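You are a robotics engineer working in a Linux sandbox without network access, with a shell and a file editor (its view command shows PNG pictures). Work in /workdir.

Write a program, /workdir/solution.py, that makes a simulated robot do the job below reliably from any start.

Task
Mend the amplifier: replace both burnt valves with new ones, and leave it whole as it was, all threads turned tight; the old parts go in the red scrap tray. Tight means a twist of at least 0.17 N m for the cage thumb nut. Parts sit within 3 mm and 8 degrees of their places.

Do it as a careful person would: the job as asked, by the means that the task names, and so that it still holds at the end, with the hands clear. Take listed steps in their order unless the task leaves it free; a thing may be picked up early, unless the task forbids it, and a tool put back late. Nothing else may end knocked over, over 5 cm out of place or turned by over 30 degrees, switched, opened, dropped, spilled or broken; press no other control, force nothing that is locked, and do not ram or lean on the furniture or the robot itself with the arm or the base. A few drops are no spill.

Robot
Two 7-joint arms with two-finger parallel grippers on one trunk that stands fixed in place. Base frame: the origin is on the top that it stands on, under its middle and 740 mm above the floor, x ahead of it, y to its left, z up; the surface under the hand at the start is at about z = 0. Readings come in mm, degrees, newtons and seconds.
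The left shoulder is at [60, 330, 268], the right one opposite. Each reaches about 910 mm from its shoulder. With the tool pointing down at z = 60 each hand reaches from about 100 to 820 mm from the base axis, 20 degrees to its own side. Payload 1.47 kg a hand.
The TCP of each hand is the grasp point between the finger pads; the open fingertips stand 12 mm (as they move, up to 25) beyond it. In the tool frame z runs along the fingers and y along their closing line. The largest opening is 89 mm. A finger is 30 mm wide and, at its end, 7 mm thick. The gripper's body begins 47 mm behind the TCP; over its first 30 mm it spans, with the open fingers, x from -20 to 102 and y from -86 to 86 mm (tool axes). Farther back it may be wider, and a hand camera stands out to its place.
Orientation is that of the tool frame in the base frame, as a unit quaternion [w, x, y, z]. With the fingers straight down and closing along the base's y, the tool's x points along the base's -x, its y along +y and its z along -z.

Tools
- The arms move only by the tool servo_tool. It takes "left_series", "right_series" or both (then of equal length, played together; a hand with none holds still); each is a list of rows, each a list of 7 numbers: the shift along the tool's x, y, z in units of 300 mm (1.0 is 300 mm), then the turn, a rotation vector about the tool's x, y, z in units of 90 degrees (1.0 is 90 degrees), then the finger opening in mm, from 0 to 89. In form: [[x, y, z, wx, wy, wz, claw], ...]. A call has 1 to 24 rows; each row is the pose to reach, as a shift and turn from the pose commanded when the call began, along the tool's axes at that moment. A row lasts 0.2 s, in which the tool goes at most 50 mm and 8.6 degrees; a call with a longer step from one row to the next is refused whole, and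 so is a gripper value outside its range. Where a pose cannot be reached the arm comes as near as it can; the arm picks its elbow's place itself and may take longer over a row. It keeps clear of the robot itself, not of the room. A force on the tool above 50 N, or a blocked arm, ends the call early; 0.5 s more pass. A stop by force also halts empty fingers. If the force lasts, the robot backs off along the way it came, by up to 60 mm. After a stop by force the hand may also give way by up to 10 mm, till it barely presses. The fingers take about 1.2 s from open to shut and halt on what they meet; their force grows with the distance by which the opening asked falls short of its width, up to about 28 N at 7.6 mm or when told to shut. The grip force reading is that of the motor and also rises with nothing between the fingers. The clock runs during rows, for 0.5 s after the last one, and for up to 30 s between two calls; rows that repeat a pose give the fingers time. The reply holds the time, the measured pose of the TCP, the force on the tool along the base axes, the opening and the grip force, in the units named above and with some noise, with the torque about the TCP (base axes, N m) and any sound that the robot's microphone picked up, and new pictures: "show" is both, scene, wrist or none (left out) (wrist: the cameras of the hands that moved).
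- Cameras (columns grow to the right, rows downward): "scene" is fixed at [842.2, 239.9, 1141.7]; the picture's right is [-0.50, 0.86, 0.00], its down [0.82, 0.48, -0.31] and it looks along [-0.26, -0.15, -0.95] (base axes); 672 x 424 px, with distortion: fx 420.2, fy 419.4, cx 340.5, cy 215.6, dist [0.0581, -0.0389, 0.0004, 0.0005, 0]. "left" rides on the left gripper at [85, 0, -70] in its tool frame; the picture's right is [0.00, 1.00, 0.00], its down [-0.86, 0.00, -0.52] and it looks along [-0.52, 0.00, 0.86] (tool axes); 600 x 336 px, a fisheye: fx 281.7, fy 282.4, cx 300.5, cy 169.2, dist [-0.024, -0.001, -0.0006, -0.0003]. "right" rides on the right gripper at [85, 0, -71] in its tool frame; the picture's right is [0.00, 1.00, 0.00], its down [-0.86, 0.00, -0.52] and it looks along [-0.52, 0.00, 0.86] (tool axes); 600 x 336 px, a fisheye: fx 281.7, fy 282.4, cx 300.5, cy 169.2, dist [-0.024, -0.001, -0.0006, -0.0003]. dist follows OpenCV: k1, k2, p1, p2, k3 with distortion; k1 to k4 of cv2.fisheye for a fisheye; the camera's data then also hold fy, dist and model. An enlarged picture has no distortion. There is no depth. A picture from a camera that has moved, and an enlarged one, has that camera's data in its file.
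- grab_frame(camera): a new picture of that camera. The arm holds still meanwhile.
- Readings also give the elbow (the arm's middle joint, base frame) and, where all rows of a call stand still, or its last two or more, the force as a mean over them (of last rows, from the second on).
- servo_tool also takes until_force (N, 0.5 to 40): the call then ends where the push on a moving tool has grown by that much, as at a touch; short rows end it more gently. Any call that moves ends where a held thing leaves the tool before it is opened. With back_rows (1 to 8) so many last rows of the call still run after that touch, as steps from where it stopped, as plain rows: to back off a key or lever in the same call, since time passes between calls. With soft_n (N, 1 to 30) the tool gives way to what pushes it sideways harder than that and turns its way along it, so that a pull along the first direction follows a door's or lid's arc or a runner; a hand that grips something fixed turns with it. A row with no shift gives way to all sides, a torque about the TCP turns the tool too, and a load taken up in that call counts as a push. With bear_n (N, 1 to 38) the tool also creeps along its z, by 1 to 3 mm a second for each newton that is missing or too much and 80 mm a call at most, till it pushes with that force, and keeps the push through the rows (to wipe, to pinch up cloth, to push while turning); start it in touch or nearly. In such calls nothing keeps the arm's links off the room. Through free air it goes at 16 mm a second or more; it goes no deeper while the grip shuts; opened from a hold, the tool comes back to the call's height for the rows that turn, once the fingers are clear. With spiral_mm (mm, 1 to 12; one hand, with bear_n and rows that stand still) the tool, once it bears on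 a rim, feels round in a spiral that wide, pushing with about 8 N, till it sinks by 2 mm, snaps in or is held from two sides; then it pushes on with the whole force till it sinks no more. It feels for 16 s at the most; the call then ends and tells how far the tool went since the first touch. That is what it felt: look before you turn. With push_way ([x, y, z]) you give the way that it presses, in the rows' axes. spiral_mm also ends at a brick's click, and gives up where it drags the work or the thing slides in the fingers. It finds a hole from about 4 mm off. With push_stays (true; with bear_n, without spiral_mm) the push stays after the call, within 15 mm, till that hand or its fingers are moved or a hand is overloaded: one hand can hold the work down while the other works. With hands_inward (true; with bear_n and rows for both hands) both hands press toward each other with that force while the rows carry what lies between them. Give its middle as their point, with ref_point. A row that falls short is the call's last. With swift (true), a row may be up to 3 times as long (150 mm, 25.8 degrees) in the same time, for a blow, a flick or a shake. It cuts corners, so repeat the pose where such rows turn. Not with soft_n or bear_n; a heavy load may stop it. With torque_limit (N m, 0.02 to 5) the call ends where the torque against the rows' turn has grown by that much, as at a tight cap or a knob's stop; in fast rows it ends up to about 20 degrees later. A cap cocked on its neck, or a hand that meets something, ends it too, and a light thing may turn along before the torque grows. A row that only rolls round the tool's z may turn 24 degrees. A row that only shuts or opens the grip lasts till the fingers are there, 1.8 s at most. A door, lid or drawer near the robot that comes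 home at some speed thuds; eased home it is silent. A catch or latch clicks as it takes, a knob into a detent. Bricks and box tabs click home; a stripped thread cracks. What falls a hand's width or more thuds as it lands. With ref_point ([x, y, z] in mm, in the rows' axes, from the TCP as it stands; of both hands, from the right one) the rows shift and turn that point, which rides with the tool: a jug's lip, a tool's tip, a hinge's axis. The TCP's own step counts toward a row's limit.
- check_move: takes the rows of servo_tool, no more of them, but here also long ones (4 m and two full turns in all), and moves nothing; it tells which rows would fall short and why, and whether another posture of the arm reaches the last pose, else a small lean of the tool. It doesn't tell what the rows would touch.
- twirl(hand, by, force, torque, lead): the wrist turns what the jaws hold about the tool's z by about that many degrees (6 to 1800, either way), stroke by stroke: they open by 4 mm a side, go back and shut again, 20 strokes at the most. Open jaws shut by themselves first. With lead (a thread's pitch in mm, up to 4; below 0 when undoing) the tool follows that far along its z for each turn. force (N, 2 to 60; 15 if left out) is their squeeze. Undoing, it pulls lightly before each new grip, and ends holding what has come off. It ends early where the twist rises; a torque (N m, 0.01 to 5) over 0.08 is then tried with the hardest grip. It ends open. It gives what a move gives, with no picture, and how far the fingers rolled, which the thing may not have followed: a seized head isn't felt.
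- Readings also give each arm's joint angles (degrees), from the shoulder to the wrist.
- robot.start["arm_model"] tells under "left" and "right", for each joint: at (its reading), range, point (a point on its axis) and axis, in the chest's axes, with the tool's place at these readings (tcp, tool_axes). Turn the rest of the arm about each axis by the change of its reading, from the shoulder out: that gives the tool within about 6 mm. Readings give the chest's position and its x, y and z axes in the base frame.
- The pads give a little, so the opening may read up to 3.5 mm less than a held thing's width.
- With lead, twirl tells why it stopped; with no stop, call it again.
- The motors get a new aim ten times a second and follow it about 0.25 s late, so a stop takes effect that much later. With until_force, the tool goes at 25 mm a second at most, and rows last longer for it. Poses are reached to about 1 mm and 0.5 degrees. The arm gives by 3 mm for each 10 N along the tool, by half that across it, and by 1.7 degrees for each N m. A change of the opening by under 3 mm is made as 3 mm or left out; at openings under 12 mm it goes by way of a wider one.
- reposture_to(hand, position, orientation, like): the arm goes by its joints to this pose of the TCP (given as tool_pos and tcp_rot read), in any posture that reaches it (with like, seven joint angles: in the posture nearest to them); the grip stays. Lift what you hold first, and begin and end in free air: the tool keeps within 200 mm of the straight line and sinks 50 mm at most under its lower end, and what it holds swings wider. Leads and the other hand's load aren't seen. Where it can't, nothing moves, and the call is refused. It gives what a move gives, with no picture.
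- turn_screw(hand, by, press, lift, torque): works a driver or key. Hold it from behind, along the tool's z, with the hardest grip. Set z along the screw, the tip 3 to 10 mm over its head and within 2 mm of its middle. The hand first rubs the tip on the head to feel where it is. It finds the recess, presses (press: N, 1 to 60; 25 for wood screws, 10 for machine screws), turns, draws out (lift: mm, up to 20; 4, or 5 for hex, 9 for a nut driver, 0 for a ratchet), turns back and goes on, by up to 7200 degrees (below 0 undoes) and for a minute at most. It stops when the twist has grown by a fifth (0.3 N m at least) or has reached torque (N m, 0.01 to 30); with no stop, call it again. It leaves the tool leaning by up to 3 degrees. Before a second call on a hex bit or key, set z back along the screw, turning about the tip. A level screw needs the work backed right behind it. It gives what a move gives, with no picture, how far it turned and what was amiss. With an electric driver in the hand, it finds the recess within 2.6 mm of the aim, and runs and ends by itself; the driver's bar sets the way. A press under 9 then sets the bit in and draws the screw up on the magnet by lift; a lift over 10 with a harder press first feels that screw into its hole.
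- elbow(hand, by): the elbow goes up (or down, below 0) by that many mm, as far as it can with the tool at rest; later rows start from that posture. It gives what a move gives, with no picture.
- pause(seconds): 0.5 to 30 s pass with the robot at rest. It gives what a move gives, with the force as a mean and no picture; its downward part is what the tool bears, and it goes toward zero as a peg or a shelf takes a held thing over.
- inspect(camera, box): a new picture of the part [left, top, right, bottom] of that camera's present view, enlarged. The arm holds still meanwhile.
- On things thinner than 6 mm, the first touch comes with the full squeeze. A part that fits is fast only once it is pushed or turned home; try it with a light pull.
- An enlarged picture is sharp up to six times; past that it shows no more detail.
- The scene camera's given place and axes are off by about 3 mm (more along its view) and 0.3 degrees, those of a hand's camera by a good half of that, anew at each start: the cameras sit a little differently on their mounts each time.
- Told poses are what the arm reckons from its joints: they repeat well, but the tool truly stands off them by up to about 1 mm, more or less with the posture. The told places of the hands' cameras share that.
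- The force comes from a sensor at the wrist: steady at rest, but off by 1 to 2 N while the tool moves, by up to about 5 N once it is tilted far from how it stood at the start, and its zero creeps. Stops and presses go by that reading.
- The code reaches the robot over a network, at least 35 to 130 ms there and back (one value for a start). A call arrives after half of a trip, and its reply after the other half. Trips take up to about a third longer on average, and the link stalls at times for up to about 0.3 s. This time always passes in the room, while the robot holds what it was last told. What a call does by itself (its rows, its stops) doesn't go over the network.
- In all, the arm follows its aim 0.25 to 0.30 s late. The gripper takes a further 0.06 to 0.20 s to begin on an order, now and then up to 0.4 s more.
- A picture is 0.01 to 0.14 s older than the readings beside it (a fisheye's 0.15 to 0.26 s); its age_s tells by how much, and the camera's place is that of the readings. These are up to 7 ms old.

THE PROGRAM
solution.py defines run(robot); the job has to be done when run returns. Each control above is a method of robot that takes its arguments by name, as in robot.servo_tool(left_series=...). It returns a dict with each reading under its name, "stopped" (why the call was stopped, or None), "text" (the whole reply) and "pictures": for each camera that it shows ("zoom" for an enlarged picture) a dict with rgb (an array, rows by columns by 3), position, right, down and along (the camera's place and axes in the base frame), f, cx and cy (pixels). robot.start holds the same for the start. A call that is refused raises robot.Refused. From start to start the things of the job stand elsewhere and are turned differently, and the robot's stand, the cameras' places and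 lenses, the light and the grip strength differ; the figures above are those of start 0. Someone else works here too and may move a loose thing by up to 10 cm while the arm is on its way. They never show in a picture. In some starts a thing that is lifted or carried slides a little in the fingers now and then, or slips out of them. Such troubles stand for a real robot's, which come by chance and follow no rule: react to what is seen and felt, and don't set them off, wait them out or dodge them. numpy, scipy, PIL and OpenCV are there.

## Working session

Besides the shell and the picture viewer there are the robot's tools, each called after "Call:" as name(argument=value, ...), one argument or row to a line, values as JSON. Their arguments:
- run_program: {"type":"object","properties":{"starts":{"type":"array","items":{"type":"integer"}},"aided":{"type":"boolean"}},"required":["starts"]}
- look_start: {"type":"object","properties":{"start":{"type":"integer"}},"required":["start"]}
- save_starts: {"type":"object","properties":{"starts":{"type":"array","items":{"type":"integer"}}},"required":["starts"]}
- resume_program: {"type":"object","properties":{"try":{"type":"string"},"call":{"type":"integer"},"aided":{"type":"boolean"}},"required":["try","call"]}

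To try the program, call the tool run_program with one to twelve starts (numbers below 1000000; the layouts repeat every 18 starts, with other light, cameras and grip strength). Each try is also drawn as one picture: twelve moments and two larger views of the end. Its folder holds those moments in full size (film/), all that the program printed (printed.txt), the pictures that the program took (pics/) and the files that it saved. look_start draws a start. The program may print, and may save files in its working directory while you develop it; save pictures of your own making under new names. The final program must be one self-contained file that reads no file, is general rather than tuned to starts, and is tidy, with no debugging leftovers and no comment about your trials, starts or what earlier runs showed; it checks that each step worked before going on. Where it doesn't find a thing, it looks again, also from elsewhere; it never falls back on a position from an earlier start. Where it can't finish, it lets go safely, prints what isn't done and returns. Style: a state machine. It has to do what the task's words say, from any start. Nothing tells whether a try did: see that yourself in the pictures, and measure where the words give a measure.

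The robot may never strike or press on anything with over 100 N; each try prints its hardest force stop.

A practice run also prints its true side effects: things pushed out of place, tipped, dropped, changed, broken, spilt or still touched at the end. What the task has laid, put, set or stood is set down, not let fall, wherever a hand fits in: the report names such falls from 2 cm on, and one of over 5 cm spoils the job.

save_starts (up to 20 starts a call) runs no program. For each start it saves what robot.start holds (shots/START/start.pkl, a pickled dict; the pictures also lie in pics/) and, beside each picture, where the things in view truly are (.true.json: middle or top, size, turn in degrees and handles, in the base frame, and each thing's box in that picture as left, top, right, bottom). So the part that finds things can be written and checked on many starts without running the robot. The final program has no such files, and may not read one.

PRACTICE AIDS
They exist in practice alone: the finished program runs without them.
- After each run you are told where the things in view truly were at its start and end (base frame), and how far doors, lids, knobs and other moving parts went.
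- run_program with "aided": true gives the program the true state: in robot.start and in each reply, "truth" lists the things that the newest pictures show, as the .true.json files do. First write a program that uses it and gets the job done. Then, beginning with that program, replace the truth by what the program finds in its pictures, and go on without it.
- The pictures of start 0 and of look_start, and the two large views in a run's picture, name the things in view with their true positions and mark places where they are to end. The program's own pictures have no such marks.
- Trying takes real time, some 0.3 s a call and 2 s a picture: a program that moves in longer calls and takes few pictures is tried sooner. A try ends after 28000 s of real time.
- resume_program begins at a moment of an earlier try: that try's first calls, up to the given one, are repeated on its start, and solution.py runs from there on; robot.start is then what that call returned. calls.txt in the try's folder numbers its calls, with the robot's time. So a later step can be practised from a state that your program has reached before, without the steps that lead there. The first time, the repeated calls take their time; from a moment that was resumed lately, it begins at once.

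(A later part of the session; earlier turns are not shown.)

View /workdir/runs/057_start184/film.png

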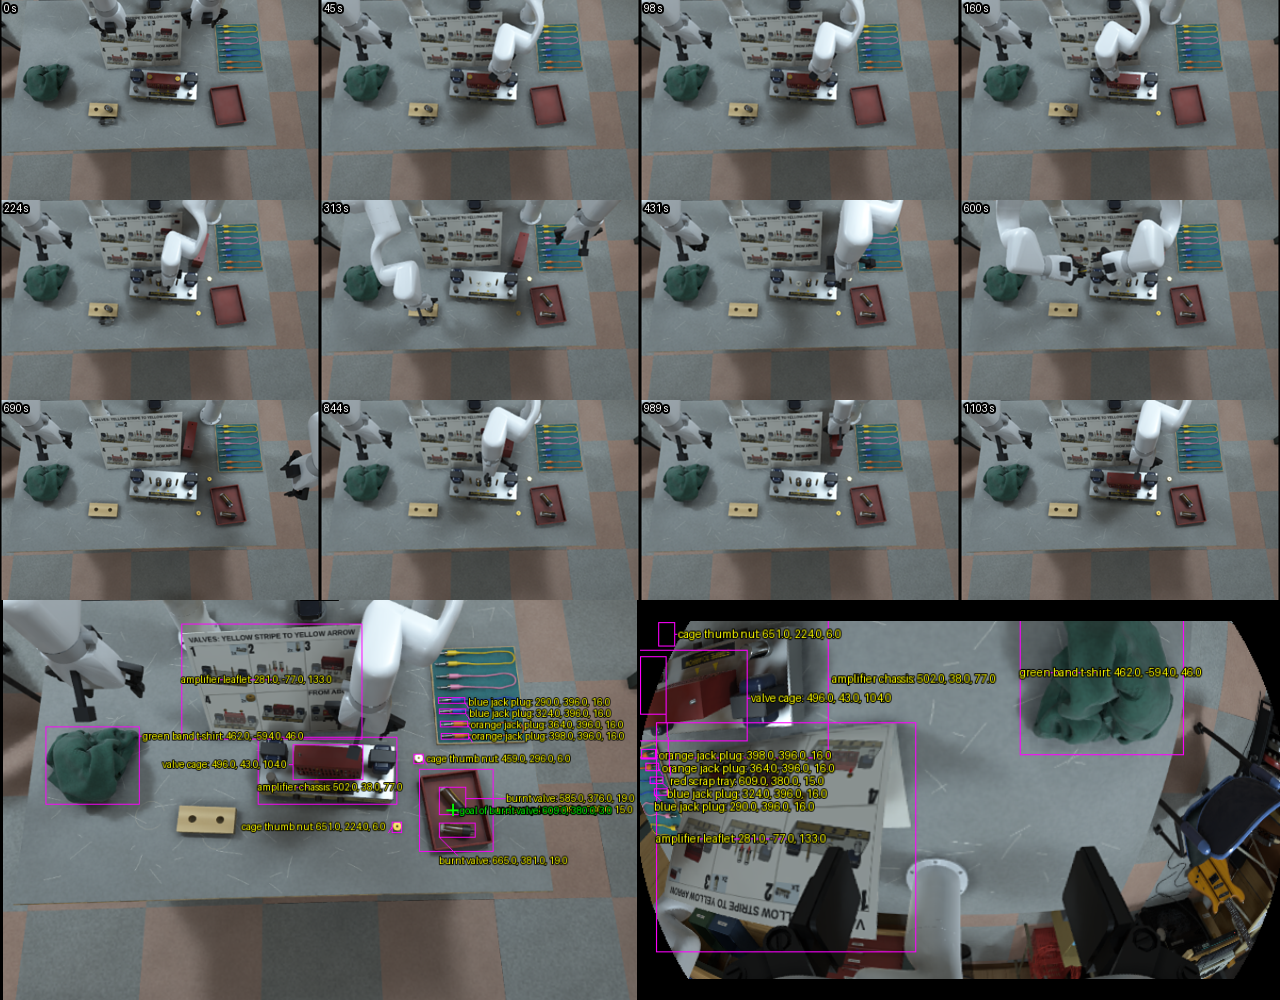

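```bash
cd /workdir && ls && ls old src && wc -l solution.py old/solution_clean_d.py && diff -r src old/src_clean_d | head -300
```

```text
__pycache__
cpk.py
dbg.py
ed.py
lab.py
m1.py
m10.py
m11.py
m12.sh
m2.py
m3.py
m4.py
m5.py
m6.py
m7.py
m8.py
m9.py
m_a.txt
m_b.txt
mk.sh
mock.py
mocks.sh
mocks_out.txt
mont.py
old
p1.py
p2.py
p3.py
p4.py
pics
pk.py
runs
shots
solution.py
src
start0
sumtruth.py
t1.py
t10.py
t11.py
t12.py
t13.py
t14.py
t15.py
t16.py
t17.py
t18.py
t19.py
t2.py
t20.py
t21.py
t22.py
t23.py
t24.py
t25.py
t26.py
t27.py
t28.py
t29.py
t3.py
t30.py
t31.py
t32.py
t33.py
t34.py
t35.py
t36.py
t37.py
t38.py
t39.py
t4.py
t40.py
t41.py
t42.py
t43.py
t44.py
t45.py
t46.py
t47.py
t48.py
t49.py
t5.py
t50.py
t51.py
t52.py
t53.py
t54.py
t55.py
t56.py
t57.py
t58.py
t59.py
t6.py
t60.py
t7.py
t8.py
t9.py
ts.sh
tt.sh
tv.sh
v
old:
solution_clean_a.py
solution_clean_b.py
solution_clean_c.py
solution_clean_d.py
src_cage_righting
src_clean_d
src_ctx10a
src_ctx11a
src_ctx13
src_ctx14
src_ctx3
src_ctx5
src_ctx6
src_ctx8
src_ctx9

src:
a_geom.py
b_arm.py
base0.py
c_view.py
d_fit.py
dev.py
e1.py
e10.py
e11.py
e12.py
e13.py
e14.py
e15.py
e16.py
e17.py
e18.py
e19.py
e2.py
e20.py
e21.py
e22.py
e23.py
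e24.py
e25.py
e26.py
e27.py
e3.py
e4.py
e5.py
e6.py
e7.py
e8.py
e9.py
e_plan.py
f_things.py
g_room.py
h_hand.py
i_job.py
  2945 solution.py
  2812 old/solution_clean_d.py
  5757 total
diff -r src/b_arm.py old/src_clean_d/b_arm.py
3,5d2
< COLUMN_GAP = 110.0
< 
< 
214c211
<         poses, least_gap = way(roll), min(COLUMN_GAP, self.column_gap(start) - 3)
---
>         poses, least_gap = way(roll), min(110, self.column_gap(start) - 3)
Only in src: e25.py
Only in src: e26.py
Only in src: e27.py
diff -r src/h_hand.py old/src_clean_d/h_hand.py
27,29c27
<     stances = list(itertools.product((0, 8, -8, 11, -11, 14, -14), (0, 8, -8, 16, -16)))
<     stances += [(3 if on_edge(nut) else -10, lean) for lean in (-26, -38)]
<     for side, (offset, lean) in itertools.product(range(0, 360, 15), stances):
---
>     for side, offset, lean in itertools.product(range(0, 360, 15), (0, 8, -8, 11, -11, 14, -14), (0, 8, -8, 16, -16)):
252,253c250,251
<         """A close-up of the point from about that side, with the tool leaning if it is far or very near; or None."""
<         outward, leanings = self.outward(point), (0, 15, 30) if self.span(point) > 220 else (0, -20, -35)
---
>         """A close-up of the point from about that side, with the tool leaning outward if it is far; or None."""
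>         outward = self.outward(point)
255,257c253
<         for from_home, further, swing, lean in itertools.product((0, 1), (0, 70), (0, 35, -35, 70, -70), leanings):
<             if from_home and not self.try_flight(self.home, 89):
<                 break
---
>         for further, swing, lean in itertools.product((0, 70), (0, 35, -35, 70, -70), (0, 15, 30)):
421,422c417
<                       for k, ((cost, tool), gap) in enumerate(zip(grips, gaps))
<                       if gap > 4 and self.column_gap(tool) > COLUMN_GAP]
---
>                       for k, ((cost, tool), gap) in enumerate(zip(grips, gaps)) if gap > 4]
460,462c455
<         """Ways to slide the cage under open fingertips: the tool's poses, and the cage's pose at the end.
< 
<         By a wall the tool leans, and presses with the fingertips' corners."""
---
>         """Ways to slide the cage under open fingertips: the tool's poses, and the cage's pose at the end."""
464,466c457
<         presses = [Pose(cage.pose(CAGE_MIDDLE) * (1, 1, 2), pointing_down(cage.pose.yaw + side, lean))
<                    * flat_pose(-corner, 0, 0, -fingertip(89))
<                    for lean, corner in ((0, 0), (-25, PAD_HALF)) for side in (90, -90)]
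---
>         press = Pose(cage.pose(CAGE_MIDDLE) * (1, 1, 2), pointing_down(cage.pose.yaw + 90)).advanced(-fingertip(89))
468c459
<             for tools in ([shift * press for shift in shifts] for press in presses):
---
>             for tools in ([shift * press * flat_pose(0, 0, side) for shift in shifts] for side in (0, 180)):
diff -r src/i_job.py old/src_clean_d/i_job.py
9,10d8
< SEARCH_GRID = np.array(spots((340, 620), (-380, -120, 140, 400), 0) + spots([130], both(210, 450), 0)
<                        + spots((340, 620), both(630), 0))
78,79c76
<         too_early = any(other.state != "mended" for other in room.new + [room.cage] if other is not part)
<         if too_early or part.kind == "nut" and abs(part.hold.R[2, 2]) < 0.91:
---
>         if on_edge(part.hold) or any(other.state != "mended" for other in room.new + [room.cage] if other is not part):
233,234c230,231
<         swings = ((80, -80), (0, 130), (-130, 40))[part.misses % 3]
<         for centre in sorted(SEARCH_GRID, key=lambda centre: norm(centre - (part.pose or room.block).p)):
---
>         centres = [vec(x, y, 0) for x in (340, 620) for y in (-380, -120, 140, 400)]
>         for centre in sorted(centres, key=lambda centre: norm(centre - (part.pose or room.block).p)):
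237c234
<             views = hand.look_round(centre, 260, 400, swings)
---
>             views = hand.look_round(centre, 260, 400, (80, -80))
390c387
<                   bear_n=12, push_way=(-start.R[2]).tolist())
---
>                   bear_n=12)
```

```bash
cd /workdir && cp old/solution_clean_d.py solution.py && cat src/i_job.py
```

```text
# ---------------------------------------------------------------- the job

PITCH, SNUG = 1.0, 0.13
SHUT, NUT_SHUT, NUT_GAPE = 2.0, NUT_WIDTH - 14, NUT_WIDTH + 8
PASSING, FIRM = ("passing",), ("passing", "firm")
HANDOVERS = {giver: Pose((500, -130 * way, 270), axes_from(level(80 * way) + 0.84 * EZ, EZ) @ turn(EZ, 15 * way))
             for giver, way in (("right", 1), ("left", -1))}
TURNOVER, FINGER_GAP = Pose((500, -60, 280), axes_from(EY + EZ, EZ) @ turn(EX, -35)), 2.5
SEARCH_GRID = np.array(spots((340, 620), (-380, -120, 140, 400), 0) + spots([130], both(210, 450), 0)
                       + spots((340, 620), both(630), 0))
LAST_RESORTS = {"give_up": "lower_loads", "lower_loads": "finish", "finish": "report"}


class Job:
    """The state machine: each state does one step, checks it and names the next state.

    A state that fails raises a Setback, which leads through recover and survey back to choose."""

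    def __init__(self, robot):
        self.link, self.room = Link(robot), Room()
        hands = {side: Hand(self.link, side, self.room) for side in HANDS}
        self.left, self.right = self.hands = tuple(hands.values())
        self.left.other, self.right.other = self.right, self.left
        for side, hand in hands.items():
            hand.camera = Camera(self.link, side, hands)
        self.scene = Camera(self.link, "scene", hands)
        self.first_views = [self.scene.lens, self.left.camera.lens, self.right.camera.lens]
        self.hand = self.part = self.socket = self.purpose = self.grip = self.stroke = None
        self.measured = False
        self.visits, self.setbacks = collections.Counter(), collections.Counter()

    def step(self, state):
        self.visits[state] += 1
        try:
            return getattr(self, state)()
        except (Setback, self.link.robot.Refused, np.linalg.LinAlgError) as setback:
            print(f"{state}: {setback}")
            self.setbacks[state] += 1
            hopeless = self.setbacks[state] >= 6 or sum(self.setbacks.values()) >= 20
            return LAST_RESORTS.get(state, "give_up" if hopeless else "recover")

    def nearest(self, point):
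        return sorted(self.hands, key=lambda hand: hand.span(point))

    # ---- deciding

    def choose(self):
        room, cage = self.room, [self.room.cage]
        if self.visits["choose"] > 150:
            return "give_up"
        for self.hand in self.hands:
            if self.hand.load:
                self.part = self.hand.load
                return "use_load"
        steps = [(room.nuts + cage + room.burnt, "missing", "search_seats"),
                 (room.nuts, "stray", "fetch_part"), (room.nuts, "fitted", "undo_nut"), (cage, "fitted", "lift_cage"),
                 (room.burnt, "loose", "fetch_lying"), (room.burnt, "fitted", "pull_valve"),
                 (room.new, "started", "press_valve"), (room.new, "missing", "search_seats"),
                 (room.new, "standing", "fetch_standing"), (room.new, "loose", "fetch_lying"),
                 (cage, "loose", "fetch_part"), (room.nuts, "started", "tighten_nut"),
                 (room.nuts, "loose", "fetch_part")]
        for parts, state, step in steps:
            for self.part in parts:
                if self.part.state == state:
                    return step if self.measured or state == "missing" else "measure"
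        return "finish"

    def use_load(self):
        room, part = self.room, self.part
        if part in room.burnt:
            return "scrap" if self.hand is self.left else "set_aside"
        if part in room.new:
            return "measure" if self.purpose == "plug" and not self.measured else self.purpose
        if part is room.cage and self.purpose:
            return self.purpose
        if self.hand is self.right:
            return "take_nut_back" if self.purpose == "turn_over" else "park"
        too_early = any(other.state != "mended" for other in room.new + [room.cage] if other is not part)
        if too_early or part.kind == "nut" and abs(part.hold.R[2, 2]) < 0.91:
            return "park"
        if part is room.cage:
            return "fit_cage" if self.measured else "park"
        return "fit_nut" if self.measured else "measure"

    # ---- looking over the table

    def survey(self):
        room, known = self.room, self.room.amplifier
        views, self.first_views = self.first_views, []
        for side in (90, 0, -90):
            self.left.go_home()
            self.right.go_home()
            views.append(self.right.look(vec(580, -240, 0), 900, 480, -side))
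            self.right.go_home()
            views += [self.left.look(point, 900, 480, side) for point in (vec(560, 100, 0), vec(600, 420, 0))]
            views.append(self.scene.whole())
            if room.furnish(views):
                break
        else:
            raise Setback("the amplifier, the tray and the valve block are not all in sight")
        if known and np.all(np.less(known.gap(room.amplifier), (9, 3))):
            room.amplifier = known
        room.map_floor(views)
        return "choose"

    def measure(self):
        """Fixes the amplifier's pose by its two posts."""
        hand, room, places = self.left, self.room, []
        self.right.go_home()
        for seat in room.posts:
            nut = next((nut for nut in room.nuts if nut.seat is seat and nut.state in ON_SEAT), None)
            outline = nut_outline if nut else stud_outline if room.cage.state in ON_SEAT else post_outline
            pose, height = (room.where(nut), NUT_HEIGHT) if nut else (room.amplifier * seat, STUD_TOP - CAGE_TOP)
            if hand.camera.error.any():
                swings = ((45, -45), (100, 10), (-10, -100))[self.setbacks["measure"] % 3]
                views = [hand.look(pose(EZ * height), 32, 170, hand.outward(pose.p) + swing, 16) for swing in swings]
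            else:
                views = hand.calibrate(outline, pose, height, 32, 155)
            fit = fit_outline(views, outline, seek_outline(views, outline, pose, 16, 0, 0.8), [2, 2, 0, 0, 0, 0])
            if fit.support < 0.45:
                raise Setback("a post of the amplifier is not where it was")
            places.append(fit.pose.p)
        if abs(norm((places[0] - places[1])[:2]) - 2 * POST_X) > 1.5:
            raise Setback("the amplifier's posts do not match")
        room.amplifier = flat_pose(*np.mean(places, 0)[:2], heading(places[0] - places[1]))
        self.measured = True
        return "choose"

    def check_seat(self):
        """Looks whether the part that was just fitted sits right down."""
        hand, part = self.hand, self.part
        seat = self.room.where(part)
        pose = hand.sight(part, seat, [0.7, 0.7, 5, 0, 0, 0])
        if pose is None or abs(pose.p[2] - seat.p[2]) > 3:
            pose = hand.see_seated(part, seat)
        if pose is None:
            part.state, part.pose = "missing", seat
        elif pose.p[2] - seat.p[2] > 3 or leans(pose):
            self.reopen(part.seat, pose)
        else:
            return "choose"
        raise Setback(f"the {part.name} does not sit in its place")

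    def reopen(self, seat, pose):
        """Notes that the part is on that seat with that pose, and has to come off it."""
        part = self.part
        part.state = "standing" if part in self.room.new else "fitted"
        part.seat, part.pose, part.rise = seat, pose, max(0.0, pose.p[2] - seat.p[2])

    # ---- searching for a missing part

    def pick_out(self, parts, places):
        """Looks closely at the likely places in turn, for parts of one sort. Tells whether all were found."""
        room, parts, looks = self.room, list(parts), 0
        swings = ((70, -70), (110, -20), (20, -110))[self.part.misses % 3]
        for near in places:
            if not parts or looks >= 6:
                break
            if distance_to(room.part_boxes(), near(EZ * 10)[None])[0] < 8:
                continue
            part, looks = parts[0], looks + 1
            hand = self.left if part.kind != "valve" and self.left.span(near.p) < 700 else self.nearest(near.p)[0]
            if hand is self.right and not hand.camera.error.any():
                self.see_block()
            hand.other.go_home()
            pose = hand.see_loose(part, near, swings)
            if pose:
                scrapped, stray = part in room.burnt and room.in_tray(pose.p), part.kind == "nut" and near.p[2] > 0
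                part.state, part.pose = "scrapped" if scrapped else "stray" if stray else "loose", pose
                parts.pop(0)
        return not parts

    def search_seats(self):
        """Looks whether the part has fallen onto a seat."""
        room, part = self.room, self.part
        for seat in room.free_seats(part) if part.pose else ():
            place = room.amplifier * seat
            if norm((place.p - part.pose.p)[:2]) < 150 or part.misses > 1:
                self.right.go_home()
                pose = self.left.see_seated(part, place)
                if pose:
                    self.reopen(seat, pose)
                    return "choose"
        by_block = part in room.new and (part.pose is None or norm(part.pose.p - room.block.p) < 170)
        return "search_block" if by_block else "search_near"

    def search_near(self):
        part = self.part
        centre = part.pose.p * (1, 1, 0)
        hand = self.nearest(centre)[0]
        hand.other.go_home()
        views = hand.look_round(centre, 260, 400, (80, -80))
        if views and self.pick_out([part], self.room.likely_places(part.kind, views, centre, 220)):
            return "choose"
        return "search_block" if part in self.room.new else "search_table"

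    def see_block(self):
        """Looks at the valve block anew, and returns a wide view of it and some close ones."""
        hand, room = self.right, self.room
        self.left.go_home()
        wide = hand.look(room.block.p, 300, 400, 100)
        fit = fit_outline([wide], block_outline, room.block, [8, 8, 0, 0, 0, 5], fine=1.0)
        if fit.support < 0.4:
            raise Setback("the valve block is not where it was")
        if hand.camera.error.any():
            side = hand.outward(fit.pose.p)
            views = [hand.look(fit.pose(EZ * 30), 130, 240, side + swing, 22) for swing in (90, -90)]
        else:
            views = hand.calibrate(block_outline, fit.pose, BLOCK_HEIGHT, 130, 240)
        room.block = fit_outline(views, block_outline, fit.pose, [4, 4, 0, 0, 0, 2]).pose
        return wide, views

    def search_block(self):
        """Looks for the new valves in the block's holes, then round about it."""
        room, (wide, views) = self.room, self.see_block()
        for valve in room.new:
            if valve.state == "standing" and valve.pose.p[2] < SEATED_HEIGHT - 10:
                valve.state = "missing"
        wanted = [valve for valve in room.new if valve.state == "missing"]
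        for x in both(HOLE_X):
            hole = room.block * flat_pose(x, 0, 0, STANDING_HEIGHT)
            fit = fit_outline(views, valve_outline, hole, [2, 2, 0, 3, 3, 0], block_boxes(room.block))
            if wanted and fit.support > 0.45:
                valve = wanted.pop(0)
                valve.state, valve.pose = "standing", fit.pose
        if not wanted or self.pick_out(wanted, room.likely_places("valve", [wide] + views, room.block.p, 260)):
            return "choose"
        self.part = next(valve for valve in wanted if valve.state == "missing")
        return "search_table"

    def search_table(self):
        room, part = self.room, self.part
        swings = ((80, -80), (0, 130), (-130, 40))[part.misses % 3]
        for centre in sorted(SEARCH_GRID, key=lambda centre: norm(centre - (part.pose or room.block).p)):
            hand = self.nearest(centre)[0]
            hand.other.go_home()
            views = hand.look_round(centre, 260, 400, swings)
            if views and self.pick_out([part], room.likely_places(part.kind, views, centre, 180)[:3]):
                return "choose"
        if part in room.burnt and part.misses:
            part.state = "lost"
        raise Setback(f"the {part.name} is not found")

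    def find_again(self):
        """Looks where a valve or the cage that was just moved has come to rest."""
        part = self.part
        part.state, base = "missing", part.pose(CAGE_MIDDLE if part.kind == "cage" else EZ * VALVE_BASE)
        self.pick_out([part], [flat_pose(base[0], base[1], 0, self.room.floor_under(base))])
        return "choose"

    # ---- nuts and cage

    def grasp_nut(self, direction):
        """Shuts on a nut that is on its post, with the wrist ready for a stroke that way."""
        hand, nut = self.left, self.part
        pose = self.room.where(nut)
        self.right.go_home()
        hand.fly(from_above(pose, NUT_GRIP + 45, hand.outward(pose.p) - pose.yaw), 36)
        pose = hand.sight(nut, pose, [4, 4, 0, 0, 0, 0])
        if pose is None:
            raise Setback("the thumb nut is not where it was")
        self.hand, self.stroke = hand, hand.wind_up(direction)
        hand.close_on(nut, from_above(pose, NUT_GRIP, hand.aim.yaw - pose.yaw), NUT_WIDTH)

    def undo_nut(self):
        """Turns the nut stroke by stroke, until a light pull lifts it."""
        hand, nut = self.left, self.part
        self.grasp_nut(-1)
        lead = PITCH * self.stroke / 360
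        for _ in range(12):
            rows = [(hand.aim, NUT_SHUT)] + hand.rolls(hand.aim, self.stroke, NUT_SHUT, lead)
            end, pull = rows[-1][0], bool(nut.rise > 4.2)
            nut.rise -= lead
            stopped = hand.play(rows + [(end.advanced(-3), NUT_SHUT)] * 3 * pull, swift=True)
            if stopped or abs(hand.opening - NUT_WIDTH) > 3:
                nut.state, nut.pose = "missing", self.room.where(nut)
                raise Setback("the fingers have lost the thumb nut")
            if pull and hand.force[2] > -2.5:
                hand.carry(nut, hand.pose * from_above(flat_pose(0, 0, 0), NUT_GRIP, 0).inverse())
                hand.draw_out(20, 5)
                return "choose"
            hand.play([(end, NUT_SHUT)] * pull + [(end, NUT_GAPE)] + hand.rolls(end, -self.stroke, NUT_GAPE))
        nut.state, nut.pose = "missing", self.room.amplifier * nut.seat
        raise Setback("the thumb nut does not come off")

    def lift_cage(self):
        hand, cage, self.purpose = self.left, self.part, None
        pose = self.room.where(cage)
        side = hand.easiest(pose.p, (pose.yaw, pose.yaw + 180))[0] - pose.yaw
        self.right.go_home()
        hand.fly(from_above(pose, CAGE_GRIP + 60, side), 75)
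        pose = hand.sight(cage, pose, [4, 4, 0, 0, 0, 3])
        if pose is None:
            raise Setback("the cage is not where it was")
        hand.take(cage, pose, from_above(pose, CAGE_GRIP, side), CAGE_WIDTH)
        hand.draw_out(18, 5)
        hand.move(hand.aim.advanced(-100), step=20)
        return "choose"

    def park(self):
        """Sets a nut or the cage on bare table. A nut leaves the cage its place, and is laid flat if it is on edge."""
< truncated lines 302-484 >
...ose, reach).advanced(-45), NUT_WIDTH + 14)
        seen = taker.sight(nut, pose, [3, 4, 0, 0, 0, 0])
        giver.check_load()
        if seen is None:
            raise Setback("the thumb nut is not seen in the right hand")
        aside = (seen.p - pose.p) @ pose.R[:, 1] * pose.R[:, 1]
        taker.take_over(nut, seen, by_the_edge(pose.moved(aside), reach), NUT_WIDTH)
        giver.go_home()
        return "choose"

    def tighten_nut(self):
        self.grasp_nut(1)
        return "screw_down"

    def screw_down(self):
        """Runs the nut down in quick strokes until it is snug, then tightens it slowly."""
        hand, nut = self.left, self.part
        for _ in range(12):
            idle_twist = hand.torque[2]
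            if abs(hand.grip(NUT_SHUT) - NUT_WIDTH) > 3:
                nut.state, nut.pose = "missing", self.room.where(nut)
                raise Setback("the fingers have lost the thumb nut")
            start, to_go = hand.aim, hand.pose.p[2] - (CAGE_TOP + NUT_GRIP + 0.5)
            lead = float(np.clip(to_go, 0, PITCH * self.stroke / 360))
            snug = hand.play(hand.rolls(start, self.stroke, NUT_SHUT, lead), swift=True, torque_limit=SNUG)
            twist = snug and hand.wrench(idle_twist)
            if twist:
                nut.state, nut.rise = "mended", 0.0
                print(f"A thumb nut is turned tight with {twist:.2f} N m.")
                hand.grip(NUT_GAPE)
                hand.move(hand.aim.advanced(-45))
                return "check_seat"
            turned = (start.yaw - hand.aim.yaw + 5) % 360 - 5
            nut.rise = max(0.0, nut.rise - PITCH * turned / 360)
            end = start * Pose(EZ * lead * turned / self.stroke, turn(EZ, turned))
            hand.play([(hand.aim, NUT_GAPE), (end, NUT_GAPE)] + hand.rolls(end, -turned, NUT_GAPE))
        nut.state = "fitted"
        raise Setback("the thumb nut does not get tight")

    # ---- burnt valves

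    def pull_valve(self):
        hand, room, valve = self.left, self.room, self.part
        pose = room.where(valve)
        side = hand.easiest(pose.p, (pose.yaw + 90, pose.yaw - 90))[0] - pose.yaw
        self.right.go_home()
        hand.fly(from_above(pose, VALVE_GRIP + 75, side), 44)
        fit = fit_outline([hand.camera.close_up(room.amplifier(EZ * DECK), 130)], amplifier_outline(False),
                          room.amplifier, [2, 2, 0, 0, 0, 1], room.boxes_above(TRANSFORMER_TOP + 5), fine=0.8)
        if fit.support < 0.35 or norm(fit.pose.p - room.amplifier.p) > 2.5 + valve.misses:
            self.measured = False
            raise Setback("the amplifier is not where it was")
        hand.take(valve, pose, from_above(pose, VALVE_GRIP, side), GLASS_WIDTH)
        hand.draw_out(27, 3)
        hand.move(hand.aim.advanced(-105), step=30)
        return "choose"

    def see_tray(self):
        """Looks at the tray anew, and returns that view."""
        room = self.room
        view = self.left.look(room.tray(EZ * 15), 150, 300, None, 12)
        near = seek_outline([view], tray_outline, room.tray, 24, 4, 2.0)
        fit = fit_outline([view], tray_outline, near, [4, 4, 0, 0, 0, 2], fine=1.0)
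        if fit.support * fit.seen < 0.4:
            raise Setback("the tray is not where it was")
        room.tray = fit.pose
        return view

    def scrap(self):
        hand, room = self.left, self.room
        hand.see_load()
        self.see_tray()
        options, others = [], [other.box(other.pose) for other in room.burnt if other.state == "scrapped"]
        for x, y, yaw in itertools.product(range(-50, 51, 10), range(-70, 71, 10), range(0, 360, 15)):
            spine = flat_pose(x, y, yaw)(np.outer((-14, 0, 25, 50), EX))
            to_walls = np.min((71, 96) - np.abs(spine[:, :2]))
            spare = min(to_walls, distance_to(others, room.tray(spine) + EZ * 18).min()) - 16
            if spare > 6:
                place = room.tray * flat_pose(x, y, yaw)
                inward = wrap(place.yaw + 180 - hand.outward(place.p))
                options.append((max(inward / 40, -inward / 12) - min(spare, 24) / 5, *place.p[:2], place.yaw))
        hand.lay_down(options, TRAY_FLOOR, "scrapped")
        return "check_tray"

    def check_tray(self):
        """Counts the valves in the tray and notes how they lie."""
        room, view, poses = self.room, self.see_tray(), []
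        for merit, near in Plan([view], room.tray.p, 120, 3.0).locate(base_pattern(TRAY_FLOOR), [0], 5, 28):
            if merit > 0.1 and room.in_tray(near.p) and len(poses) < len(room.burnt):
                pose = fit_loose_valve([view], near.p + EZ * TRAY_FLOOR, [])
                if pose and all(norm(pose.p - other.p) > 22 for other in poses):
                    poses.append(pose)
        for valve in room.burnt:
            if valve.state == "scrapped":
                valve.state, valve.pose = ("scrapped", poses.pop()) if poses else ("missing", valve.pose)
        return "choose"

    # ---- new valves, and valves that lie

    def fetch_standing(self):
        room, valve = self.room, self.part
        hand = self.nearest(valve.pose.p)[0]
        hand.other.go_home()
        hand.fly(from_above(valve.pose, VALVE_GRIP + 55, hand.outward(valve.pose.p) - valve.pose.yaw), 60)
        pose = hand.circle(valve.pose, room.boxes(valve), [3, 3, 0, 3, 3, 0])
        if pose is None:
            valve.state = "missing"
            return "choose"
        tool, self.socket = hand.top_grip(valve, pose)
        self.purpose = "plug" if self.socket else "set_aside"
        hand.fly(tool.advanced(-55), GLASS_WIDTH + 14)
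        hand.take(valve, pose, tool, GLASS_WIDTH)
        hand.draw_out(24, 5)
        hand.move(hand.aim.moved(EZ * 60), step=30)
        return "choose"

    def fetch_lying(self):
        """Decides how to get at a valve: take it as it is wanted, roll it clear first, or move it to open table."""
        valve, hands = self.part, self.nearest(self.part.pose.p)
        ways = [(self.left, FIRM, "scrap") if valve in self.room.burnt else (hands[0], PASSING, "hand_over")]
        ways += [(hand, uses, "set_aside") for uses in (FIRM, ("pinch",)) for hand in hands]
        for self.hand, uses, self.purpose in ways:
            self.grip = self.hand.lying_grip(valve, valve.pose, uses, WIDE_GAPE)
            self.stroke = not self.grip and valve.rolls < 4 and self.hand.rolling_stroke(valve, uses)
            if self.stroke:
                return "roll_away"
            self.grip = self.grip or self.hand.lying_grip(valve, valve.pose, uses, NARROW_GAPE)
            if self.grip:
                return "pick_up"
        raise Setback(f"the {valve.name} lies where no hand can take it")

    def hover(self, tool, claw):
        """Goes to that pose by a lying valve and returns how the valve has shifted, or None if it is gone."""
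        hand, valve = self.hand, self.part
        hand.other.go_home()
        hand.fly(tool, 55)
        pose = hand.sight(valve, valve.pose, [0, 3, 3, 4, 0, 0])
        if pose is None:
            valve.state = "missing"
            return None
        hand.grip(claw)
        shift, valve.pose = pose * valve.pose.inverse(), pose
        return shift

    def pick_up(self):
        hand, valve, (tool, width, gape) = self.hand, self.part, self.grip
        shift = self.hover(tool.advanced(-60), gape)
        if shift:
            hand.take(valve, valve.pose, shift * tool, width - 0.4)
            hand.move(hand.aim.advanced(-40), step=10)
        return "choose"

    def roll_away(self):
        """Rolls a valve off what it lies against, under the fingertips."""
        hand, valve, (tool, way) = self.hand, self.part, self.stroke
        valve.rolls += 1
        shift = self.hover(tool.moved(EZ * 50), 12)
        if shift is None:
            return "choose"
        tool = shift * tool
        hand.line_up(tool.moved(EZ * 8))
        if not hand.feel(tool.moved(-EZ * 4), 2):
            raise Setback(f"the fingertips do not meet the {valve.name}")
        hand.go(hand.aim.moved(way * 2 * ROLL), step=4, rest=2, bear_n=3)
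        hand.move(hand.aim.moved(EZ * 8), step=2)
        hand.move(hand.aim.moved(EZ * 40))
        valve.pose = valve.pose.moved(way * ROLL)
        return "find_again"

    def set_aside(self):
        """Lays a valve on open table, where the hand that is to have it can take it well."""
        hand, room, valve = self.hand, self.room, self.part
        taker, uses = (self.left, FIRM) if valve in room.burnt else (hand, PASSING)

        @functools.cache
        def suits(x, y, yaw):
            poses = [flat_pose(x, y, yaw) * resting_valve(-2, 0).moved(EY * roll) for roll in (-12, 12)]
            return all(taker.lying_grip(valve, pose, uses, WIDE_GAPE) for pose in poses)

        here, cells, options = hand.pose * valve.hold, room.floor_cells[::3, ::3].reshape(-1, 3), []
        floor_room = room.floor_room()
        cells = np.array([cell for cell in cells[floor_room(cells) > 30]
                          if taker.span(cell) < min(660, taker.other.span(cell) - 30) and hand.span(cell) < 680])
        for yaw in range(0, 360, 20) if len(cells) else ():
            spares = floor_room(cells[:, None] + np.outer((-14, 20, 54), level(yaw))).min(1)
            options += [(norm(cell - here.p) / 100 - min(spare, 75) / 10 + max(0, 380 - hand.span(cell)) / 40
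                         + abs(wrap(yaw + 180 - taker.outward(cell))) / 90, *cell[:2], yaw)
                        for cell, spare in zip(cells, spares) if spare > 34]
        hand.other.go_home()
        hand.go_home()
        hand.lay_down(options, 0, "loose", suits)
        return "find_again"

    def hand_over(self):
        """One hand holds the valve up by its base; the other finds its stripe and takes it by the top."""
        giver, taker, valve = self.hand, self.hand.other, self.part
        rolled = rolled_for(valve.hold)
        giver.fly(HANDOVERS[giver.side] * rolled * valve.hold.inverse())
        giver.see_load()
        pose = giver.pose * valve.hold
        taker.fly(from_above(pose * rolled.inverse(), VALVE_GRIP + 55, 0), 60)
        pose = taker.circle(pose, [], [3, 3, 3, 3, 3, 0])
        giver.check_load()
        if pose is None:
            raise Setback("the valve's stripe is not seen")
        tool, self.socket = taker.top_grip(valve, pose)
        taker.fly(tool.advanced(-55), GLASS_WIDTH + 14)
        taker.take_over(valve, pose, tool, GLASS_WIDTH)
        self.purpose = "plug" if self.socket else "set_aside"
        giver.go_home()
        return "choose"

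    def plug(self):
        hand, room, valve = self.hand, self.room, self.part
        seat = room.amplifier * self.socket
        hand.other.go_home()
        hand.fly((seat * valve.hold.inverse()).moved(EZ * 125))
        hand.see_load()
        tool = seat * valve.hold.inverse()
        hand.move(tool.moved(EZ * 125))
        hand.move(tool.moved(EZ * 70), step=20, rest=2)
        rim = seat.moved(EZ * (SOCKET_TOP - SEATED_HEIGHT))
        fit = fit_outline([hand.camera.close_up(rim.p, 28)], socket_outline, rim, [5, 5, 0, 0, 0, 2], fine=0.3)
        if fit.support < 0.5:
            hand.move(tool.moved(EZ * 125))
            raise Setback("the socket is not where it was")
        seat = seat.moved(fit.pose.p - rim.p)
        self.measured &= norm(fit.pose.p - rim.p) < 2
        snaps, idle_twist = self.link.snaps, hand.torque[2]
        if hand.lower_onto(seat) and self.link.snaps == snaps:
            hand.push_down(27, tool.p[2] - 1, idle_twist)
        home = self.link.snaps > snaps
        if not home and hand.height_over(seat) > 5.5:
            hand.draw_out(20, 4)
            hand.move(tool.moved(EZ * 125), step=20)
            self.purpose = "set_aside"
            raise Setback("the new valve does not go into its socket")
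        valve.seat = self.socket
        hand.let_go("mended" if home else "started", 75, 12)
        return "check_seat" if home else "choose"

    def press_valve(self):
        """Presses a valve that has not snapped in on its top, with shut fingertips, and feels how high it ends."""
        hand, valve, snaps = self.left, self.part, self.link.snaps
        self.hand = hand
        seat = self.room.amplifier * valve.seat
        side = hand.easiest(seat.p, (seat.yaw, seat.yaw + 180))[0] - seat.yaw
        tool = from_above(seat, VALVE_TOP + fingertip(SHUT), side)
        self.right.go_home()
        pose = hand.see_seated(valve, seat)
        if pose is None:
            valve.state, valve.pose = "missing", seat
            return "choose"
        if leans(pose):
            self.reopen(valve.seat, pose)
            return "choose"
        hand.fly(tool.moved(EZ * 45), 44)
        hand.grip(SHUT)
        hand.line_up(tool.moved(EZ * 18))
        hand.feel(tool.moved(-EZ * 4), 3, 2.5)
        hand.push_down(40, tool.p[2] - 3)
        rise = hand.pose.p[2] - tool.p[2]
        hand.go(tool.moved(EZ * 15), step=5)
        hand.grip(44)
        hand.move(tool.moved(EZ * 45))
        if self.link.snaps == snaps and abs(rise) > 2:
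            valve.state, valve.pose = "missing", seat
            raise Setback("the new valve does not go home")
        valve.state = "mended"
        return "check_seat"

    # ---- setbacks, and the end

    def recover(self):
        """Draws back, and doubts more with each setback on the same part."""
        part, self.measured = self.part, False
        if part:
            part.misses += 1
            if part.state in ("loose", "stray", "standing"):
                part.state = "missing"
            elif part.state == "held" and part.kind != "cage" and part.misses % 3 == 0:
                self.purpose = "set_aside"
        for hand in self.hands:
            hand.withdraw()
        return "choose" if self.left.load is self.room.cage and part.misses % 2 else "survey"

    def give_up(self):
        for self.hand in self.hands:
            self.hand.withdraw()
            self.part = self.hand.load
            if self.part and self.part.kind == "valve":
                self.set_aside()
            elif self.part:
                self.park()
        return "finish"

    def lower_loads(self):
        """Lets a load that finds no place straight down onto whatever is beneath it."""
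        for hand in self.hands:
            if hand.load and hand.feel(hand.aim.moved(-EZ * hand.aim.p[2]), 3):
                hand.let_go("loose", 60)
        return "finish"

    def finish(self):
        for hand in self.hands:
            hand.try_flight(hand.home, 89)
        return "report"

    def report(self):
        undone = [f"{part.name} ({part.state})" for part in self.room.parts if part.state not in ("mended", "scrapped")]
        print("Not done: " + ", ".join(undone) if undone else "The amplifier is mended.")
        return None


def run(robot):
    job, state = Job(robot), "survey"
    while state:
        state = job.step(state)
```

```bash
cd /workdir && grep -n "mount_error\|def calibrate\|\.error" src/[a-z]_*.py; ls runs | tail -8
```

```text
src/c_view.py:110:        self.error, self.grey = np.zeros(3), None
src/c_view.py:118:        return view.placed(view.pose.moved(view.tool.R @ self.error)) if self.arm else view
src/d_fit.py:187:def mount_error(views, outline, pose, height):
src/h_hand.py:277:    def calibrate(self, outline, pose, height, radius, distance):
src/h_hand.py:283:        error = mount_error(views, outline, pose, height)
src/h_hand.py:286:        self.camera.error = error
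src/i_job.py:114:            if hand.camera.error.any():
src/i_job.py:163:            if hand is self.right and not hand.camera.error.any():
src/i_job.py:205:        if hand.camera.error.any():
054_start199
054_start200
054_start201
054_start202
054_start203
055_start200
056_start200
057_start184
```

```bash
cd /workdir && sed -n 180,215p src/d_fit.py; sed -n 236,300p src/h_hand.py; ls runs/057_start184; grep -v "^  " runs/057_start184/printed.txt | head -80
```

```text
    poses = [pose * flat_pose(0, 0, yaw) for yaw in np.arange(-twist, twist + 1, 2)]
    shifts = np.array(spots(*[np.arange(-reach, reach + grain / 2, grain)] * 2, 0))
    merits = scan_outline(views, outline, poses, shifts, grain, ())
    k, j = np.unravel_index(merits.argmax(), merits.shape)
    return poses[k].moved(shifts[j])


def mount_error(views, outline, pose, height):
    """How far a hand's camera sits off its told place, from a level outline at that height seen from several sides."""
    rows, places = [np.hstack([np.zeros((3, 2)), 0.05 * np.eye(3)])], [np.zeros(3)]
    for view in views:
        fit = fit_outline([view], outline, seek_outline([view], outline, pose, 12, 0, 1.0), [3, 3, 5, 0, 0, 3])
        if fit.support < 0.45:
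            return None
        ray = fit.pose(EZ * height) - view.pose.p
        rows.append(np.hstack([np.eye(2), np.outer(ray[:2] / ray[2], view.tool.R[2]) - view.tool.R[:2]]))
        places.append((view.pose.p + ray * (pose.p[2] + height - view.pose.p[2]) / ray[2])[:2])
    error = np.linalg.lstsq(np.vstack(rows), np.concatenate(places), rcond=None)[0][2:]
    return error if norm(error) < 12 else None


        """Backs off along the tool's axis, or straight up where that way is barred."""
        back = self.aim.advanced(-distance)
        if not self.course(back, self.aim, self.joints) or self.feel(back, 20 if self.load else 6, 10):
            self.feel(self.aim.moved(EZ * distance), 20, 10)

    def withdraw(self):
        """Draws back from whatever the fingers are close to."""
        self.grip(self.claw if self.load else max(self.claw, min(89, self.opening + 8)), rest=1)
        near = self.room.amplifier and self.room.clearance([self.aim], self.skin(self.claw))[0] < 25
        if near or norm(self.aim.p - self.other.aim.p) < 200:
            self.draw_back(60)
        self.check_load()

    # ---- looking

    def try_look(self, point, radius, distance, side=None, slant=18.0):
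        """A close-up of the point from about that side, with the tool leaning if it is far or very near; or None."""
        outward, leanings = self.outward(point), (0, 15, 30) if self.span(point) > 220 else (0, -20, -35)
        side = outward if side is None else side
        for from_home, further, swing, lean in itertools.product((0, 1), (0, 70), (0, 35, -35, 70, -70), leanings):
            if from_home and not self.try_flight(self.home, 89):
                break
            axes = turn(level(outward - 90), lean) @ pointing_down(side + swing)
            goal = self.camera.vantage(point, axes, distance + further, slant)
            if self.room.clearance([goal], self.skin(89))[0] > 12 and self.try_flight(goal, 89):
                view = self.camera.close_up(point, radius)
                view.screens += self.load_boxes() + self.other.load_boxes()
                return view
        return None

    def look(self, point, radius, distance, side=None, slant=18.0):
        view = self.try_look(point, radius, distance, side, slant)
        if view is None:
            raise Setback(f"the {self.side} camera gets no view of {point.round()}")
        return view

    def look_round(self, point, radius, distance, swings=(70, -70)):
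        """Close-ups from those of several sides that the hand gets to."""
        views = [self.try_look(point, radius, distance, self.outward(point) + swing, 16) for swing in swings]
        return [view for view in views if view]

    def calibrate(self, outline, pose, height, radius, distance):
        """Finds how far the camera sits off its told place, and returns the views that this took."""
        point, side = pose(EZ * height), self.outward(pose.p) + (0, 40, -40)[self.calibrations % 3]
        self.calibrations += 1
        views = [self.look(point, radius, distance, side + swing, slant)
                 for swing, slant in ((-90, 32), (90, 32), (90, 6))]
        error = mount_error(views, outline, pose, height)
        if error is None:
            raise Setback(f"the {self.side} camera's views do not agree")
        self.camera.error = error
        return [view.placed(view.pose.moved(view.tool.R @ error)) for view in views]

    def sight(self, part, pose, slack):
        """The part's pose as the camera sees it from here, or None if it is not about there."""
        outline, middle, radius = LOOKS[part.kind]
        view = self.camera.close_up(pose(EZ * middle), radius + 4)
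        screens = self.room.boxes(part) if part.kind == "valve" else ()
        fit = fit_outline([view], outline, pose, slack, screens)
        return fit.pose if fit.support > 0.45 else None

    def has_in_view(self, part):
        rim = part.pose(ring(9, 8, LOOKS[part.kind][1]))
        return not hidden_by(self.room.boxes(part), (self.pose * self.camera.mount).p, rim).any()

calls.txt
film
film.png
p003.pkl
p006.pkl
p008.pkl
p009.pkl
p011.pkl
p013.pkl
p015.pkl
p017.pkl
p020.pkl
p025.pkl
p028.pkl
p030.pkl
p031.pkl
p033.pkl
p036.pkl
p039.pkl
p042.pkl
p044.pkl
p047.pkl
p049.pkl
p052.pkl
p054.pkl
p056.pkl
p058.pkl
p060.pkl
p071.pkl
p075.pkl
p077.pkl
p078.pkl
p081.pkl
p084.pkl
p087.pkl
p090.pkl
p093.pkl
p096.pkl
p098.pkl
p101.pkl
p103.pkl
p105.pkl
p107.pkl
p109.pkl
p136.pkl
p139.pkl
p142.pkl
p145.pkl
p147.pkl
p150.pkl
p152.pkl
p155.pkl
p158.pkl
p161.pkl
p164.pkl
p167.pkl
p169.pkl
p172.pkl
p175.pkl
p181.pkl
p188.pkl
p190.pkl
p192.pkl
p198.pkl
p201.pkl
p203.pkl
p204.pkl
p206.pkl
p208.pkl
p210.pkl
p212.pkl
p215.pkl
p225.pkl
p228.pkl
p230.pkl
p231.pkl
p233.pkl
p235.pkl
p237.pkl
p239.pkl
p241.pkl
p243.pkl
p245.pkl
p247.pkl
p249.pkl
p251.pkl
p253.pkl
p255.pkl
pics
printed.txt
solution.py
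trace.txt
measure: the amplifier's posts do not match
rescue_cage: the left fingers met something 27 mm short of the cage
check_seat: the cage does not sit in its place
lift_cage: the cage has slipped out of the left hand
measure: a post of the amplifier is not where it was
```

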